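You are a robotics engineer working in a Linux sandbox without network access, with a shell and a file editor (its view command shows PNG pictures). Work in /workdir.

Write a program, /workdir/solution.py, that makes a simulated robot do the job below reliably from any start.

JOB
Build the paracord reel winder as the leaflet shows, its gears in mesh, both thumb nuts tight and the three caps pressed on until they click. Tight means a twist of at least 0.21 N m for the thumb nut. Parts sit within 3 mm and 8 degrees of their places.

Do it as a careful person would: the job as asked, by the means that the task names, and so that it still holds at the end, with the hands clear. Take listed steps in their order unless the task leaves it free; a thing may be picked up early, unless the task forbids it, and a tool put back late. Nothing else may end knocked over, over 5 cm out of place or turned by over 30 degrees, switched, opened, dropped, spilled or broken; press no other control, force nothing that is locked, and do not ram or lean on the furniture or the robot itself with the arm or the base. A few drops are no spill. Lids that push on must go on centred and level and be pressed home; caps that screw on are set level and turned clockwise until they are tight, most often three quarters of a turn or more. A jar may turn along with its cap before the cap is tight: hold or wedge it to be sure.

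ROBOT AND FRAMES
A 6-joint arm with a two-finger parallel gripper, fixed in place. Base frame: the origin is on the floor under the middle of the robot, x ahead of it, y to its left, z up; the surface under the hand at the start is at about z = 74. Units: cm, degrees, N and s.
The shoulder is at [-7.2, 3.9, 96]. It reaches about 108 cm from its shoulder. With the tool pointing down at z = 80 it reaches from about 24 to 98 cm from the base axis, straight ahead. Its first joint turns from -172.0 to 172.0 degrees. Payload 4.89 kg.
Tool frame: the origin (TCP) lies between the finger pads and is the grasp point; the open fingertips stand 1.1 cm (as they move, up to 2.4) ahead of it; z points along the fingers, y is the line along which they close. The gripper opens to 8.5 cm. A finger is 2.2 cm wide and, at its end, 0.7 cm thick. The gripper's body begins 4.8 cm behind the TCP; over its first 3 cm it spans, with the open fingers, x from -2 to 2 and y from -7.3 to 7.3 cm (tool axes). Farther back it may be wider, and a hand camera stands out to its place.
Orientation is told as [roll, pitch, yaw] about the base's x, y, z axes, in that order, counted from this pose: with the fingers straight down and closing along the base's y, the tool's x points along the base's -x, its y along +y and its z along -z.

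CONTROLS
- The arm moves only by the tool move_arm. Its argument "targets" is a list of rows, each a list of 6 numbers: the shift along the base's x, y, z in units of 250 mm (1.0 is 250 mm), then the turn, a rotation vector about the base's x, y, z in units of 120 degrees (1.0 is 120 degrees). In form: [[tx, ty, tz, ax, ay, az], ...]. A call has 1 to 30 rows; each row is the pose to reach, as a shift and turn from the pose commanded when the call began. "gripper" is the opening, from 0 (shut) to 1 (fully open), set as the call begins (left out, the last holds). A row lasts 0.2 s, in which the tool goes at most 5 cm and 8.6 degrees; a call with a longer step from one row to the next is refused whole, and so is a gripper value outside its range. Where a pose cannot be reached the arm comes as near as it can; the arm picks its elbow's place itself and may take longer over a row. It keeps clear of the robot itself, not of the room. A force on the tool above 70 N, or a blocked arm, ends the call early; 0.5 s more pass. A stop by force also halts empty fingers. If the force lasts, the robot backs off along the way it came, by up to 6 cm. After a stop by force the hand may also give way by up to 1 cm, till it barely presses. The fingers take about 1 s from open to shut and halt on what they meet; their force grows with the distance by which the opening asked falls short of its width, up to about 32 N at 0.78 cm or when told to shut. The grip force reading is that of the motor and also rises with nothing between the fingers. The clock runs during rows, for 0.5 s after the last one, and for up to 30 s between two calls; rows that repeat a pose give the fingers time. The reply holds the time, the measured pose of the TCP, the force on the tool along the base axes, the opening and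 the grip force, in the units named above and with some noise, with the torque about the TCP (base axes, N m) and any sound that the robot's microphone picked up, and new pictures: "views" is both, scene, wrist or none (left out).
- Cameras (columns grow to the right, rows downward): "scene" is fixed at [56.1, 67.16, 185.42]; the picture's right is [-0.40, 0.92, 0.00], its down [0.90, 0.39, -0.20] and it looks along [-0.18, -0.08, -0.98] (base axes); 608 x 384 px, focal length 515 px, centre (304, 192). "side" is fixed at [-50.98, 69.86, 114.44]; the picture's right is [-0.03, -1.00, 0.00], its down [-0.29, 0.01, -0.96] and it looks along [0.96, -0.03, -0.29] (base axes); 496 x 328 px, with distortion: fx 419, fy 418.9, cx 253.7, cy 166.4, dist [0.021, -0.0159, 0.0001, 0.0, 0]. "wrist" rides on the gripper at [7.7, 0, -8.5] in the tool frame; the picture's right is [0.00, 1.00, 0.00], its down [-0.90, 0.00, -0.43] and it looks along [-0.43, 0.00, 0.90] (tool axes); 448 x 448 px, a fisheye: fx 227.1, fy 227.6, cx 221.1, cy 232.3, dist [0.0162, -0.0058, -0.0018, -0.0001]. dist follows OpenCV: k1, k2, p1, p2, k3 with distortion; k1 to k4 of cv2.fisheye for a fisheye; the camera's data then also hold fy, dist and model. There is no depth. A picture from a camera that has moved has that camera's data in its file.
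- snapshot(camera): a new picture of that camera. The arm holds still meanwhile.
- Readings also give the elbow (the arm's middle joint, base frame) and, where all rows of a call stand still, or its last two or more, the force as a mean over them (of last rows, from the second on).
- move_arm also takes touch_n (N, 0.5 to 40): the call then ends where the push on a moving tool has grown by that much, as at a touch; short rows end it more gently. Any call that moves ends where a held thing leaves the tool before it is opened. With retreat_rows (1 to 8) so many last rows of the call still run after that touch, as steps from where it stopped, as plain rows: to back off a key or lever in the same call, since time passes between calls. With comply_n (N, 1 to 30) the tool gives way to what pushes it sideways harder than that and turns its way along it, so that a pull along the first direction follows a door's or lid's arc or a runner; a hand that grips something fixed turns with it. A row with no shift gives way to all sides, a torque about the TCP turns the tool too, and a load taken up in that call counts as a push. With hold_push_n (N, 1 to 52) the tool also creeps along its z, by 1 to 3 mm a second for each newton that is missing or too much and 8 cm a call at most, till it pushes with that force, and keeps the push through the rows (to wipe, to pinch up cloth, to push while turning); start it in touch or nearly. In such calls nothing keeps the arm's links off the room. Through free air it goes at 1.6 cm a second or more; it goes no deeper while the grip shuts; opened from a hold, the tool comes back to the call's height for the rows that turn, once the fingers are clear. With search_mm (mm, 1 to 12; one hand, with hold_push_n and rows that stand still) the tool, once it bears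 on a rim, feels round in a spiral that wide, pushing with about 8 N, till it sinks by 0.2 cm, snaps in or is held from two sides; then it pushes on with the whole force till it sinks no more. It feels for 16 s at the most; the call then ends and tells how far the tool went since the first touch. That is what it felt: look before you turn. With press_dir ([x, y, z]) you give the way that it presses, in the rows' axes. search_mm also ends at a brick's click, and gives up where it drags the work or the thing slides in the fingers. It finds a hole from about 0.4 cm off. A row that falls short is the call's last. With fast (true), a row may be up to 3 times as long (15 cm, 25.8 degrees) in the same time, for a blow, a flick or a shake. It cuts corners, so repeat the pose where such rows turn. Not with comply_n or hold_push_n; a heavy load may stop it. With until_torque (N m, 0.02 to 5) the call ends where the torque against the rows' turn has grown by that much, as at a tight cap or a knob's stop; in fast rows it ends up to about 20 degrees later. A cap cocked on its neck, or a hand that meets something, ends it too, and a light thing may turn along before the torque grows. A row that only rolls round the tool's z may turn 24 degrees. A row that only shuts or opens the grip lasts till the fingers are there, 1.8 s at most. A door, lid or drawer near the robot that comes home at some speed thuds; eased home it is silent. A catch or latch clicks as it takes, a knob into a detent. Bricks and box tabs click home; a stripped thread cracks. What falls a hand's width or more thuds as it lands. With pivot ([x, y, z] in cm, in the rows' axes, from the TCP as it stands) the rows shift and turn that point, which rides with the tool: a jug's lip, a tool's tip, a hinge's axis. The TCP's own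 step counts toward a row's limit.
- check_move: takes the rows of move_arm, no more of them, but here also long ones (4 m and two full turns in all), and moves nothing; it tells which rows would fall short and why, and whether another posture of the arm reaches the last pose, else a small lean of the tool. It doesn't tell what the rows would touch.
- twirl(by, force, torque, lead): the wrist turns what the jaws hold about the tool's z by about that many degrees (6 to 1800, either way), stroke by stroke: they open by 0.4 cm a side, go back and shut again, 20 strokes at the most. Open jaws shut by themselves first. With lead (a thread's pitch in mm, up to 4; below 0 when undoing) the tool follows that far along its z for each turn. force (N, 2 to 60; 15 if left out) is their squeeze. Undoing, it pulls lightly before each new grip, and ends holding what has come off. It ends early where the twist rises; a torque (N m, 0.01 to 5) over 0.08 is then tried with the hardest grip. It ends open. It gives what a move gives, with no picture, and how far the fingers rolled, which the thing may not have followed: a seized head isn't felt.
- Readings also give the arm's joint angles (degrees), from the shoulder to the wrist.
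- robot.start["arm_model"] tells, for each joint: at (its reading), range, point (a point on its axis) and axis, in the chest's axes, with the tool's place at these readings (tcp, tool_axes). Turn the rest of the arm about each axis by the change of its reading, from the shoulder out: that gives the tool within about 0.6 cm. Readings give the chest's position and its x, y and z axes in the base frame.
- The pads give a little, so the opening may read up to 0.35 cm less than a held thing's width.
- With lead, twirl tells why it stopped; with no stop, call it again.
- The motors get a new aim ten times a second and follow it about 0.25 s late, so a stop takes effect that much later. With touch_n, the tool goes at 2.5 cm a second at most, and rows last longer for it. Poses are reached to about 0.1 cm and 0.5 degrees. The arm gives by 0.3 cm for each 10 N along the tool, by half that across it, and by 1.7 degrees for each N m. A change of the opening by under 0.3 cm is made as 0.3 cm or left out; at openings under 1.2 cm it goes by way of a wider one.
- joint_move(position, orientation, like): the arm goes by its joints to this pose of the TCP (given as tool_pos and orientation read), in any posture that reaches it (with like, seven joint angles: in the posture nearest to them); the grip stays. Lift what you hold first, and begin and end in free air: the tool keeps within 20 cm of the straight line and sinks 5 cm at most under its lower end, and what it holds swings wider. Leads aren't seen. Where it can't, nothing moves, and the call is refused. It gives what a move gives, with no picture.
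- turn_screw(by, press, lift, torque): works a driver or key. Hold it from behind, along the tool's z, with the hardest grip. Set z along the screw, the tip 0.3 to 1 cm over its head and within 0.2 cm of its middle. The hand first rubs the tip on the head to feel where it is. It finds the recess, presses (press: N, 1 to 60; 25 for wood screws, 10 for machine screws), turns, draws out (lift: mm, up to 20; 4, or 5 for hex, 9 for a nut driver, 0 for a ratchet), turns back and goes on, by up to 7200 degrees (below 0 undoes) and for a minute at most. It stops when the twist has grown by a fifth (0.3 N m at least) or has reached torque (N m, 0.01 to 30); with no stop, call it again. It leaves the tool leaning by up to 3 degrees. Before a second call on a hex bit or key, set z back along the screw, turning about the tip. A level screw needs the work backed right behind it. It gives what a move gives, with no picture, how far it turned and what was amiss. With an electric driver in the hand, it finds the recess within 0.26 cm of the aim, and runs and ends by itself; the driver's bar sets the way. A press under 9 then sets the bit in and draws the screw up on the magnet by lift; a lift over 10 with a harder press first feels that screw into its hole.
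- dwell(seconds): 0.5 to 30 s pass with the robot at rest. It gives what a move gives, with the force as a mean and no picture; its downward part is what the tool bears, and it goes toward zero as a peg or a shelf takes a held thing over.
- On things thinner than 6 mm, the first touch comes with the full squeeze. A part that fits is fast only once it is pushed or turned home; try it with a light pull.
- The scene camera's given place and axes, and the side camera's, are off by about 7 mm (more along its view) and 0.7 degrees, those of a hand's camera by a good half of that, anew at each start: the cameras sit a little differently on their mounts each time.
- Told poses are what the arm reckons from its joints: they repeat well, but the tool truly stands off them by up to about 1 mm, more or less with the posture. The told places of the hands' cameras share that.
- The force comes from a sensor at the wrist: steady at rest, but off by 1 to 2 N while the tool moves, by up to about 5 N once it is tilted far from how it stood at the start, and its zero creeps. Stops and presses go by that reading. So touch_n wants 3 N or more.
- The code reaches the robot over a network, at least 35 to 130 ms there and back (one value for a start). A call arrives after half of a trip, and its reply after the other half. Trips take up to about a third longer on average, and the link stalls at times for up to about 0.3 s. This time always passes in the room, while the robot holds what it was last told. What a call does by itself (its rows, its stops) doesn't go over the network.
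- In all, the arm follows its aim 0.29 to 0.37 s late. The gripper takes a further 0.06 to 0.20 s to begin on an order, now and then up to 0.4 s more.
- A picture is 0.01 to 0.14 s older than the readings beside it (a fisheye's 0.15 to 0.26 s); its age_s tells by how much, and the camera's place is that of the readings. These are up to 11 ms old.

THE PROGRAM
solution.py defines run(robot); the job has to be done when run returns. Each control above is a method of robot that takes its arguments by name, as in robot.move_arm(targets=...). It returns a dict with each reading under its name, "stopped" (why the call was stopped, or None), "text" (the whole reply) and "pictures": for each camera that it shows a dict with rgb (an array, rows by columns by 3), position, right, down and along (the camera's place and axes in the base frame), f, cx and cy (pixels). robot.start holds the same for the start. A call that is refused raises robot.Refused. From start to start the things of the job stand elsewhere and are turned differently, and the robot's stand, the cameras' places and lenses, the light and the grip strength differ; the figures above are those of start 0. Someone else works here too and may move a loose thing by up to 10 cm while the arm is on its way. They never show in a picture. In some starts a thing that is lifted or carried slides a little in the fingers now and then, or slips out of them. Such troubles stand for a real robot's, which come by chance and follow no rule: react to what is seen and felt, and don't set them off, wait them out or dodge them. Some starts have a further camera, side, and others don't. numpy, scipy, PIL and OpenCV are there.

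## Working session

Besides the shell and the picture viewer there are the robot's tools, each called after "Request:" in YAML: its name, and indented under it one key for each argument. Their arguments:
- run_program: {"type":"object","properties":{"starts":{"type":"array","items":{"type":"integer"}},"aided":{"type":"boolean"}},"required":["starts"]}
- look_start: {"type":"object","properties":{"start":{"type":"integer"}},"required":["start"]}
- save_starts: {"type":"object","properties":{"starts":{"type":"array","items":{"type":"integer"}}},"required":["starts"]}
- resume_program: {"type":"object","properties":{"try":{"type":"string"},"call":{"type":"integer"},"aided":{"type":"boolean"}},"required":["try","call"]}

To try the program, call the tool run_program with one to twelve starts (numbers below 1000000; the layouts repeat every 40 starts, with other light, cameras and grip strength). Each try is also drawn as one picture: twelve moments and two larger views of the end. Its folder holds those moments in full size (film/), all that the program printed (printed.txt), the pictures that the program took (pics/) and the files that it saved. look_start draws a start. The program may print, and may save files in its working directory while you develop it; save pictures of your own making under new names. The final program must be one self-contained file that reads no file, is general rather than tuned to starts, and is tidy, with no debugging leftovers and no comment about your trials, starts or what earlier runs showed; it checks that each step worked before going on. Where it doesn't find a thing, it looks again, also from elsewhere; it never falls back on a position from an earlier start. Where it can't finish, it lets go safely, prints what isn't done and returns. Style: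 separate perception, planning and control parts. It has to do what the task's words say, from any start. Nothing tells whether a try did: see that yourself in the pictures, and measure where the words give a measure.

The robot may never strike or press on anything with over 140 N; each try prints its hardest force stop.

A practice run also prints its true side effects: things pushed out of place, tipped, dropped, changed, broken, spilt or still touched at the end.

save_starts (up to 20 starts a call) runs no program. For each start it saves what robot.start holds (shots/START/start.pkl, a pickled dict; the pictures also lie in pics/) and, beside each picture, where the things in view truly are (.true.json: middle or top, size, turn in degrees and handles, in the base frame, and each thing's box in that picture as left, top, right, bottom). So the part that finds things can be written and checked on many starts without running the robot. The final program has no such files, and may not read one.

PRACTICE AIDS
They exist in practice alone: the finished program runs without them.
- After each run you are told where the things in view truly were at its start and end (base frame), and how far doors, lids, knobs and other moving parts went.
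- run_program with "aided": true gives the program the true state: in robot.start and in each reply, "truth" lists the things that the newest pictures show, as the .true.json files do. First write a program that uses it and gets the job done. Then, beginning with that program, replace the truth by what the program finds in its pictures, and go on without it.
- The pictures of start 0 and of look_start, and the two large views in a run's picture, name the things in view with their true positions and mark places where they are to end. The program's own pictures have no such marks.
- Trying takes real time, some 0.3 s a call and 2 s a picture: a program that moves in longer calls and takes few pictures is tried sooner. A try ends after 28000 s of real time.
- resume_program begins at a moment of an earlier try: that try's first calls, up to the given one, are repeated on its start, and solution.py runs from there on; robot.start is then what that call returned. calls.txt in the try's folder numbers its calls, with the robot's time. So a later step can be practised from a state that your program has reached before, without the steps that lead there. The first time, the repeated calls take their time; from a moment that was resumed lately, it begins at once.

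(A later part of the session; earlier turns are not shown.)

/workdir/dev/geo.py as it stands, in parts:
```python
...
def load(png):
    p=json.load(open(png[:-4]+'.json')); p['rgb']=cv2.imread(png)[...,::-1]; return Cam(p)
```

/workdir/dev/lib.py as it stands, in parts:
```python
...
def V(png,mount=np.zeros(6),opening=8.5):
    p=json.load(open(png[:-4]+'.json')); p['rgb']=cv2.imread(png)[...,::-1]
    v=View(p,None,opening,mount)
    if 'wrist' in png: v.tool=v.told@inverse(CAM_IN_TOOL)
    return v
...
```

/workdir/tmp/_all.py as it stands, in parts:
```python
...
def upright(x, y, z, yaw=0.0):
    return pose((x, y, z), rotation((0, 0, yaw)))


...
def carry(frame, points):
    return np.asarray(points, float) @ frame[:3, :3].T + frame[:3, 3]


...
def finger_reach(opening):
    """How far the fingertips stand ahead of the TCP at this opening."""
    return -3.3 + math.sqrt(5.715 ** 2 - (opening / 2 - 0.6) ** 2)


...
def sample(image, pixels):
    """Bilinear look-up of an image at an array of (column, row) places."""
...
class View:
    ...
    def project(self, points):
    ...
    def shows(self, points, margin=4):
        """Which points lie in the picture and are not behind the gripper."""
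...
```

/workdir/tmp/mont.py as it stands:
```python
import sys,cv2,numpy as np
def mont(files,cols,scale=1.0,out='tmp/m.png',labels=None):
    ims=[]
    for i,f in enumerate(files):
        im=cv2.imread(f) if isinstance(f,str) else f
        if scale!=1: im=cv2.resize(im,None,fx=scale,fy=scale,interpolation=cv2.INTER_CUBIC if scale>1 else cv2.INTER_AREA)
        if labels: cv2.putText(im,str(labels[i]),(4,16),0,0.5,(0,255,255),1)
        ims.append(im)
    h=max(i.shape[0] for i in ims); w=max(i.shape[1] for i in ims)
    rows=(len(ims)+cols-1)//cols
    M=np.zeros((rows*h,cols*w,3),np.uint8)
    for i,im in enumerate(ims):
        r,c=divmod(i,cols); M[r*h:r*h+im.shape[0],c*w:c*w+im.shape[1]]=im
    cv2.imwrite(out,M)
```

Request:
run_program:
  starts: [0]

```text
start 0: the program ran to its end; ended at 180 s after 148 calls; force stops 0; side effects: none; picture: runs/008_start0/film.png
truly, at the start (base frame, cm): winder base middle [41.9, 59.9, 79.4], turned -45.0 degrees; shaft bush middle [19.5, 62.8, 74.4], turned -129.0 degrees; large gear middle [22.3, 80.9, 76.3], turned 123.0 degrees; shaft bush middle [34.0, 84.8, 74.4], turned 54.0 degrees; middle gear middle [25.9, 96.1, 75.2], turned -149.0 degrees; shaft bush middle [15.1, 92.2, 74.4], turned 92.0 degrees; small gear middle [18.1, 71.4, 76.3], turned 90.0 degrees; pillar middle [7.2, 72.3, 75.7], turned 28.0 degrees; pillar middle [30.8, 77.6, 75.7], turned -57.0 degrees; bridge plate middle [20.3, 52.8, 75.6], turned -43.0 degrees; crank middle [44.5, 41.8, 76.0], turned 15.0 degrees; winder reel middle [63.1, 43.4, 76.0], turned 136.0 degrees; cord guide middle [74.5, 40.7, 78.9], turned -38.0 degrees; shaft cap middle [54.0, 42.2, 74.7], turned 172.0 degrees; shaft cap middle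 [63.6, 30.5, 74.7], turned 118.0 degrees; shaft cap middle [37.8, 36.6, 74.7], turned -146.0 degrees
truly, at the end (base frame, cm): winder base middle [41.9, 59.9, 79.4], turned -45.0 degrees; shaft bush middle [40.8, 61.0, 75.8], turned -123.0 degrees; large gear middle [22.3, 80.9, 76.3], turned 123.0 degrees; shaft bush middle [34.0, 84.8, 74.4], turned 54.0 degrees; middle gear middle [25.9, 96.1, 75.2], turned -149.0 degrees; shaft bush middle [15.1, 92.2, 74.4], turned 92.0 degrees; small gear middle [18.1, 71.4, 76.3], turned 90.0 degrees; pillar middle [7.2, 72.3, 75.7], turned 28.0 degrees; pillar middle [30.8, 77.6, 75.7], turned -57.0 degrees; bridge plate middle [20.3, 52.8, 75.6], turned -43.0 degrees; crank middle [44.5, 41.8, 76.0], turned 15.0 degrees; winder reel middle [63.1, 43.4, 76.0], turned 136.0 degrees; cord guide middle [74.5, 40.7, 78.9], turned -38.0 degrees; shaft cap middle [54.0, 42.2, 74.7], turned 172.0 degrees; shaft cap middle [63.6, 30.5, 74.7], turned 118.0 degrees; shaft cap middle [37.8, 36.6, 74.7], turned -146.0 degrees
9, 0.0, 0.0] w 1.8 31.5  
above 0.15 2 122.3 [40.72, 60.86, 83.64] [0.0, 0.1, 45.1] F [0.9, 0.7, -0.7] T [-0.1, 0.13, -0.01] w 1.8 32.0  
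   down 127.5 [40.82, 61.02, 80.99] [-0.7, -0.3, 45.4] F [1.09, 0.98, 2.36] T [-0.11, 0.13, 0.04] w 1.8 32.0 stopped in row 11: it sank and bears again, or is held from  {'the tool went since the first touch': [0.07, 0.09, -2.35]}
above 0.15 3 130.8 [40.92, 60.83, 83.7] [0.0, -0.1, 44.8] F [0.6, 0.3, -0.5] T [-0.05, 0.08, 0.0] w 1.8 32.1  
   down 133.7 [40.82, 60.95, 81.85] [0.6, 0.0, 44.9] F [-0.28, 1.39, 2.33] T [-0.08, 0.04, 0.0] w 1.8 31.1  
above 0.3 0 136.9 [40.93, 61.26, 83.66] [-0.1, -0.3, 44.9] F [0.5, -0.2, -0.2] T [0.04, 0.06, -0.01] w 1.8 31.6  
   down 140.2 [40.86, 61.14, 82.8] [-0.2, -0.1, 44.9] F [-1.2, -3.3, 2.1] T [-0.2, 0.1, 0.0] w 1.77 31.8 stopped in row 13: the force on the tool changed by as much  
above 0.3 1 143.5 [40.54, 61.26, 83.68] [0.1, 0.1, 44.9] F [0.7, 0.1, -0.3] T [-0.01, 0.1, -0.01] w 1.77 32.2  
   down 146.4 [40.58, 61.33, 83.5] [-0.4, -0.5, 44.9] F [1.8, 1.2, 5.9] T [0.08, -0.04, 0.01] w 1.77 31.9  
above 0.3 2 149.7 [40.51, 60.76, 83.69] [0.2, 0.0, 44.9] F [0.5, 2.5, 2.4] T [0.01, 0.05, -0.01] w 1.77 31.8  
   down 160.8 [40.84, 61.09, 82.54] [-0.7, 0.7, 44.8] F [0.98, 0.72, 5.09] T [0.05, 0.01, 0.0] w 1.77 32.0 stopped in row 11: it sank and bears again, or is held from  {'the tool went since the first touch': [0.31, 0.35, -1.13]}
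above 0.3 3 164.1 [41.06, 60.82, 83.71] [0.1, -0.1, 44.9] F [0.0, 0.1, -1.2] T [-0.01, 0.0, 0.0] w 1.77 32.1  
   down 167.0 [40.84, 61.04, 82.53] [0.2, -0.1, 44.9] F [-1.68, 1.08, 4.15] T [0.0, 0.12, 0.01] w 1.77 31.6  
down 176.8 [40.85, 60.99, 82.37] [0.6, -0.8, 45.3] F [1.91, 0.99, 3.78] T [-0.04, 0.07, 0.0] w 1.77 31.9 stopped in row 11: it sank and bears again, or is held from  {'the tool went since the first touch': [0.01, -0.05, -0.17]}
time_s: 176.8
tool_pos: [40.85, 60.99, 82.37]
orientation: [0.6, -0.8, 45.3]
force: [1.0, 1.8, -0.2]
mean force: [1.91, 0.99, 3.78]
wrist_torque: [-0.04, 0.07, 0.0]
grip_width: 1.77
grip_force: 31.9
joint angles: [49.1, 38.8, 0.0, 86.7, 126.3, 89.5, 3.8]
elbow: [22.9, 20.58, 129.09]
joints allow a turn about the tool's z of: [170.0, -180.0]
the tool went since the first touch: [0.01, -0.05, -0.17]
chest position: [0.0, 0.01, 96.01]
chest axes: [[1.0, -0.0001, 0.0], [0.0001, 1.0, 0.0], [0.0, 0.0, 1.0]]
stopped in row 11: it sank and bears again, or is held from two sides; the commanded pose is now the measured one
```

```bash
cd /workdir; head -72 runs/008_start0/printed.txt | cut -c1-330
```

```text
to 5.1 [41.93, 47.98, 85.12] [0.0, 0.0, 45.0] F [0.84, 0.24, -0.01] T [0.01, 0.17, -0.01] w 8.53 0.1  
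[0.025, 0, 0] [0, 0, 0]
     0  10  10  10  10  10  18  17  18  17  17  31  30  31  31  31  30  38  37  38  37  38  52  51
     0   2   3   3   3   3   7   8   8   8   8   2   2   2   2   2   2   3   3   3   3   3   1   1
    -1  -1  -1  -1  -1  -1  -2  -2  -2  -2  -2   1   1   1   1   1   1  -1  -2  -2  -2  -2  -2  -2
     0   0   0   0   0   0   0   0   0   0   0   0   0   0   0   0   0   0   0   0   0   0   0   0
     0   0   0   0   0   0   0   0   0   0   0   0   0   0   0   0   0   0   0   0   0   0   0   0
     0   0   0   0   0   0   0   0   0   0   0   0   0   0   0   0   0   0   0   0   0   0   0   0
[-0.025, 0, 0] [0, 0, 0]
     0   0 -13 -13 -13 -13 -13 -13 -23 -22 -22 -22
     0   0   6   6   6   6   6   6   0  -1  -1  -1
     0   0   1   1   1   1   1   1   0   0   0   0
     0   0   0   0   0   0   0   0   0   0   0   0
     0   0   0   0   0   0   0   0   0   0   0   0
     0   0   0   0   0   0   0   0   0   0   0   0
[0, 0.025, 0] [0, 0, 0]
     0  -3  -3  -3  -3  -3  -3  -8  -8  -9   2   2  -1  -1  -1  -2  -1  -1  -6  -7
     0  12  11  12  11  11  11  19  19  19  24  24  34  34  34  34  34  34  43  43
     0   1   1   1   1   1   1   2   1   1   1   1   2   2   2   2   2   2   2   2
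     0   0   0   0   0   0   0   0   0   0   0   0   0   0   0   0   0   0   0   0
     0   0   0   0   0   0   0   0   0   0   0   0   0   0   0   0   0   0   0   0
     0   0   0   0   0   0   0   0   0   0   0   0   0   0   0   0   0   0   0   0
[0, 0, 0.025] [0, 0, 0]
     0   0   0   1   0   0  -1  -1   0  -1   2   1
     0   0   0   0   0   0   0   0   0   0  -1  -1
     0   0   0   0   0   8   8   8   8   8  19  19
     0   0   0   0   0   0   0   0   0   0   0   0
     0   0   0   0   0   0   0   0   0   0   0   0
     0   0   0   0   0   0   0   0   0   0   0   0
[0, 0, 0] [0.125, 0, 0]
     1   0  -1   1   1   1   1   3   2   2   2   3
     0   0  -1  -1  -1  -1  -1   0   0   0   0  -1
     0   0  -1   0   0   0   0  -1   0  -1  -1   0
     0   0   4   4   4   4   4  11  11  11  11  16
     0   0   1   1   1   1   1  -1  -1  -1  -1   1
     0   0   0   0   0   0   0   0   0   0   0   0
[0, 0, 0] [0, 0, 0.125]
    -1  -1  -1   0   0   0   0   0   0   0
     0   0   0   0   0   0   0   0   0   0
     0   0   0   0   0   0   0   0   0   0
     0   0   0   0   0   0   0   0   0   0
     0   0   0   0   0   0   0   0   0   0
     0   0   0   5   5   5   5  10  10  10
[0, 0, -0.5] [0, 0, 0]
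     0   1   0   0   1  -1  -2   0   1   3
    -1   1   1   1   4   2   1   5   1   3
   -49 -98 -150 -195 -247 -299 -350 -399 -450 -502
     0   0   0   0   1   0   0   0   0   0
     0   0   0   0  -1   0   0   0   0   0
     0   0   0   0   0   0   0   0   0   0
at bush 101.5 [19.49, 62.77, 76.59] [0.1, -0.3, 44.8] F [0.5, 1.1, 0.3] T [-0.16, 0.07, 0.01] w 3.81 0.0  
shut 103.2 [19.5, 62.77, 76.61] [0.1, -0.3, 44.8] F [0.82, 0.76, 0.3] T [-0.11, 0.1, 0.0] w 1.8 32.0  
up 105.0 [19.46, 62.73, 90.58] [0.1, -0.3, 44.8] F [0.1, 0.3, -1.1] T [-0.04, 0.01, -0.01] w 1.8 32.2  
above 0.15 0 109.4 [40.88, 61.19, 83.62] [-0.3, -0.1, 45.2] F [0.7, -0.5, -0.3] T [0.07, 0.1, 0.0] w 1.8 31.9  
   down 112.9 [40.83, 61.06, 82.31] [-0.3, 0.1, 45.2] F [-1.8, -2.4, 1.6] T [-0.02, 0.05, 0.0] w 1.8 31.5  
above 0.15 1 116.2 [40.66, 61.16, 83.61] [0.4, 0.2, 44.7] F [0.6, -0.1, -0.4] T [0.04, 0.07, 0.01] w 1.8 31.9  
   down 119.0 [40.76, 61.03, 82.67] [-0.1, 0.1, 44.7] F [1.1, 0.5, -0.1] T [-0.09, 0.0, 0.0] w 1.8 31.5  
above 0.15 2 122.3 [40.72, 60.86, 83.64] [0.0, 0.1, 45.1] F [0.9, 0.7, -0.7] T [-0.1, 0.13, -0.01] w 1.8 32.0  
   down 127.5 [40.82, 61.02, 80.99] [-0.7, -0.3, 45.4] F [1.09, 0.98, 2.36] T [-0.11, 0.13, 0.04] w 1.8 32.0 stopped in row 11: it sank and bears again, or is held from  {'the tool went since the first touch': [0.07, 0.09, -2.35]}
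above 0.15 3 130.8 [40.92, 60.83, 83.7] [0.0, -0.1, 44.8] F [0.6, 0.3, -0.5] T [-0.05, 0.08, 0.0] w 1.8 32.1  
   down 133.7 [40.82, 60.95, 81.85] [0.6, 0.0, 44.9] F [-0.28, 1.39, 2.33] T [-0.08, 0.04, 0.0] w 1.8 31.1  
above 0.3 0 136.9 [40.93, 61.26, 83.66] [-0.1, -0.3, 44.9] F [0.5, -0.2, -0.2] T [0.04, 0.06, -0.01] w 1.8 31.6  
   down 140.2 [40.86, 61.14, 82.8] [-0.2, -0.1, 44.9] F [-1.2, -3.3, 2.1] T [-0.2, 0.1, 0.0] w 1.77 31.8 stopped in row 13: the force on the tool changed by as much  
above 0.3 1 143.5 [40.54, 61.26, 83.68] [0.1, 0.1, 44.9] F [0.7, 0.1, -0.3] T [-0.01, 0.1, -0.01] w 1.77 32.2  
   down 146.4 [40.58, 61.33, 83.5] [-0.4, -0.5, 44.9] F [1.8, 1.2, 5.9] T [0.08, -0.04, 0.01] w 1.77 31.9  
above 0.3 2 149.7 [40.51, 60.76, 83.69] [0.2, 0.0, 44.9] F [0.5, 2.5, 2.4] T [0.01, 0.05, -0.01] w 1.77 31.8  
   down 160.8 [40.84, 61.09, 82.54] [-0.7, 0.7, 44.8] F [0.98, 0.72, 5.09] T [0.05, 0.01, 0.0] w 1.77 32.0 stopped in row 11: it sank and bears again, or is held from  {'the tool went since the first touch': [0.31, 0.35, -1.13]}
above 0.3 3 164.1 [41.06, 60.82, 83.71] [0.1, -0.1, 44.9] F [0.0, 0.1, -1.2] T [-0.01, 0.0, 0.0] w 1.77 32.1  
   down 167.0 [40.84, 61.04, 82.53] [0.2, -0.1, 44.9] F [-1.68, 1.08, 4.15] T [0.0, 0.12, 0.01] w 1.77 31.6  
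down 176.8 [40.85, 60.99, 82.37] [0.6, -0.8, 45.3] F [1.91, 0.99, 3.78] T [-0.04, 0.07, 0.0] w 1.77 31.9 stopped in row 11: it sank and bears again, or is held from  {'the tool went since the first touch': [0.01, -0.05, -0.17]}
time_s: 176.8
tool_pos: [40.85, 60.99, 82.37]
```

```bash
cd /workdir
cd dev; cat > col.py <<'E'
from lib import *
def truth(i):
    T={}
    for c in ('scene','wrist','side'):
        for th in json.load(open(f'/workdir/shots/{i}/pics/000_{c}.true.json'))['things']: T[(th['name'],tuple(th['centre']))]=th
    return list(T.values())
if __name__=='__main__':
  import collections
  P={'winder base':[(0,2.8,1.3),(8,2.8,1.3),(-8,2.8,1.3),(11,-2.5,1.3)],'large gear':[(2,0,1),(0,2,1),(-2,0,1),(0,-2,1)],'middle gear':[(1.8,0,1),(0,1.8,1),(-1.8,0,1),(0,-1.8,1)],'small gear':[(0,0,2),(0,0,1)],'bridge plate':[(-3,0,2),(8,0,2),(2,1,2)],'winder reel':[(2,0,4.1),(-2,0,4.1),(0,2,4.1)],'shaft cap':[(0,0,1.4)],'cord guide':[(2,2,1.4),(-2,2,1.4),(2,-2,1.4),(-2,-2,1.4)],'shaft bush':[(.65,0,.9),(0,.65,.9),(-.65,0,.9),(0,-.65,.9)]}
  for cam in ('scene','wrist'):
    D=collections.defaultdict(list)
    for i in range(40):
        v=V(f'/workdir/shots/{i}/pics/000_{cam}.png'); T=truth(i); im=v.rgb.astype(np.float32)+2
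        def ab(c): return np.stack([np.log(c[...,0]/c[...,1]),np.log(c[...,1]/c[...,2]),np.log(c.mean(-1))],-1)
        b=[t for t in T if t['name']=='winder base'][0]; fr=upright(*b['centre'][:2],74,b['yaw'] if i not in (6,12,14,32) else b['yaw']+180)
        g=carry(fr,[(x,y,0) for x in range(-30,31,2) for y in range(-14,-5,2)]); g=g[v.shows(g)]
        if len(g)<30: continue
        w=np.median(ab(sample(im,v.project(g))),0); D['wood abs'].append(w)
        for t in T:
            if t['name'] in P:
                p=carry(upright(*t['centre'][:2],74,t['yaw']),P[t['name']]); p=p[v.shows(p)]
                if len(p): D[t['name']].append(np.median(ab(sample(im,v.project(p))),0)-w)
        p=carry(upright(*b['centre'][:2],74,b['yaw']),P['winder base']); p=p[v.shows(p)]
        if len(p): D['base abs'].append(np.median(ab(sample(im,v.project(p))),0))
    print(cam)
    for k,x in D.items(): print('  %-14s'%k,len(x),*[np.round(np.percentile(np.array(x)[:,j],[0,10,50,90,100]),2) for j in range(3)])
  ims=[]
  for i in (0,3,12,19,27,30,32,33):
    for cam in ('scene','wrist'):
        im=cv2.imread(f'/workdir/shots/{i}/pics/000_{cam}.png').astype(np.float32)+2; im=cv2.GaussianBlur(im,(0,0),1)
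        a=np.log(im[...,2]/im[...,1]); ims.append(cv2.resize(cv2.applyColorMap(np.clip(a*300+30,0,255).astype(np.uint8),cv2.COLORMAP_TURBO),(400,280)))
  mont(ims,4,1,'/workdir/tmp/m.png')
E
python3 col.py
```

```text
scene
  wood abs       40 [0.2  0.25 0.31 0.36 0.49] [0.17 0.23 0.36 0.43 0.6 ] [4.28 4.49 4.67 4.97 5.11]
  winder base    40 [-0.46 -0.35 -0.31 -0.22 -0.02] [-0.57 -0.38 -0.32 -0.23 -0.02] [-0.14 -0.06  0.03  0.16  0.22]
  shaft bush     120 [-0.43 -0.08  0.03  0.13  0.33] [-0.24 -0.02  0.21  0.44  0.86] [-2.21 -0.47 -0.14  0.13  0.44]
  large gear     40 [0.22 0.5  0.76 1.   1.28] [-0.37 -0.26 -0.2  -0.03  0.08] [-0.76 -0.5  -0.22 -0.06  0.12]
  middle gear    40 [-0.37 -0.28 -0.23 -0.16 -0.06] [-0.46 -0.29 -0.23 -0.13  0.03] [-0.01  0.22  0.45  0.69  0.77]
  small gear     40 [-1.25 -0.87 -0.63 -0.15  0.09] [-1.29 -1.22 -0.95 -0.41  0.09] [-1.14 -0.83 -0.51 -0.18  0.35]
  bridge plate   40 [-0.32 -0.21 -0.15 -0.13 -0.09] [-0.29  0.24  0.45  0.94  1.33] [0.25 0.31 0.46 0.55 0.76]
  winder reel    40 [0.09 0.28 0.61 0.79 0.87] [-0.1   0.07  0.34  0.57  0.61] [-0.68 -0.15  0.08  0.24  0.44]
  cord guide     40 [-0.19 -0.05  0.03  0.14  0.18] [-0.19  0.06  0.19  0.3   0.56] [-0.54 -0.46 -0.16  0.24  0.27]
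  shaft cap      120 [-0.29 -0.25 -0.03  0.15  0.91] [-0.3  -0.26 -0.07  0.23  1.07] [-3.65 -1.3  -0.58 -0.05  0.16]
  base abs       40 [-0.07 -0.05 -0.    0.08  0.29] [-0.07 -0.05  0.03  0.1   0.35] [4.27 4.48 4.75 5.05 5.18]
wrist
  wood abs       40 [0.19 0.31 0.38 0.45 0.51] [0.25 0.39 0.49 0.63 0.71] [4.22 4.38 4.6  4.86 4.95]
  winder base    38 [-0.48 -0.46 -0.39 -0.35 -0.28] [-0.67 -0.58 -0.46 -0.39 -0.33] [-0.21 -0.13 -0.    0.06  0.2 ]
  shaft bush     82 [-0.33 -0.14  0.01  0.09  0.16] [-0.16  0.14  0.31  0.64  0.96] [-1.18 -0.45 -0.17  0.25  0.75]
  large gear     27 [0.68 0.85 1.07 1.38 1.47] [-0.54 -0.49 -0.38 -0.28 -0.24] [-0.55 -0.4  -0.12 -0.06 -0.01]
  middle gear    25 [-0.38 -0.37 -0.34 -0.27 -0.24] [-0.56 -0.48 -0.39 -0.33 -0.29] [0.38 0.51 0.74 0.84 0.88]
  small gear     25 [-1.48 -1.28 -1.07 -0.7  -0.68] [-1.55 -1.53 -1.41 -1.06 -1.02] [-1.21 -0.99 -0.64 -0.42 -0.18]
  bridge plate   40 [-0.35 -0.31 -0.22 -0.16 -0.13] [0.03 0.25 0.8  1.33 1.4 ] [0.3  0.39 0.48 0.62 0.66]
  winder reel    24 [0.21 0.24 0.66 0.78 0.85] [-0.09 -0.03  0.53  0.82  0.95] [-0.14  0.05  0.17  0.35  0.43]
  shaft cap      78 [-0.36 -0.3  -0.24 -0.01  0.09] [-0.5  -0.4  -0.31 -0.05  0.12] [-1.12 -0.98 -0.6  -0.26 -0.05]
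  base abs       38 [-0.11 -0.08 -0.02  0.05  0.08] [-0.11 -0.06  0.01  0.08  0.1 ] [4.26 4.38 4.55 4.86 4.95]
  cord guide     25 [-0.13 -0.1  -0.06 -0.01  0.  ] [-0.1  -0.01  0.1   0.16  0.21] [0.06 0.08 0.23 0.34 0.39]
```

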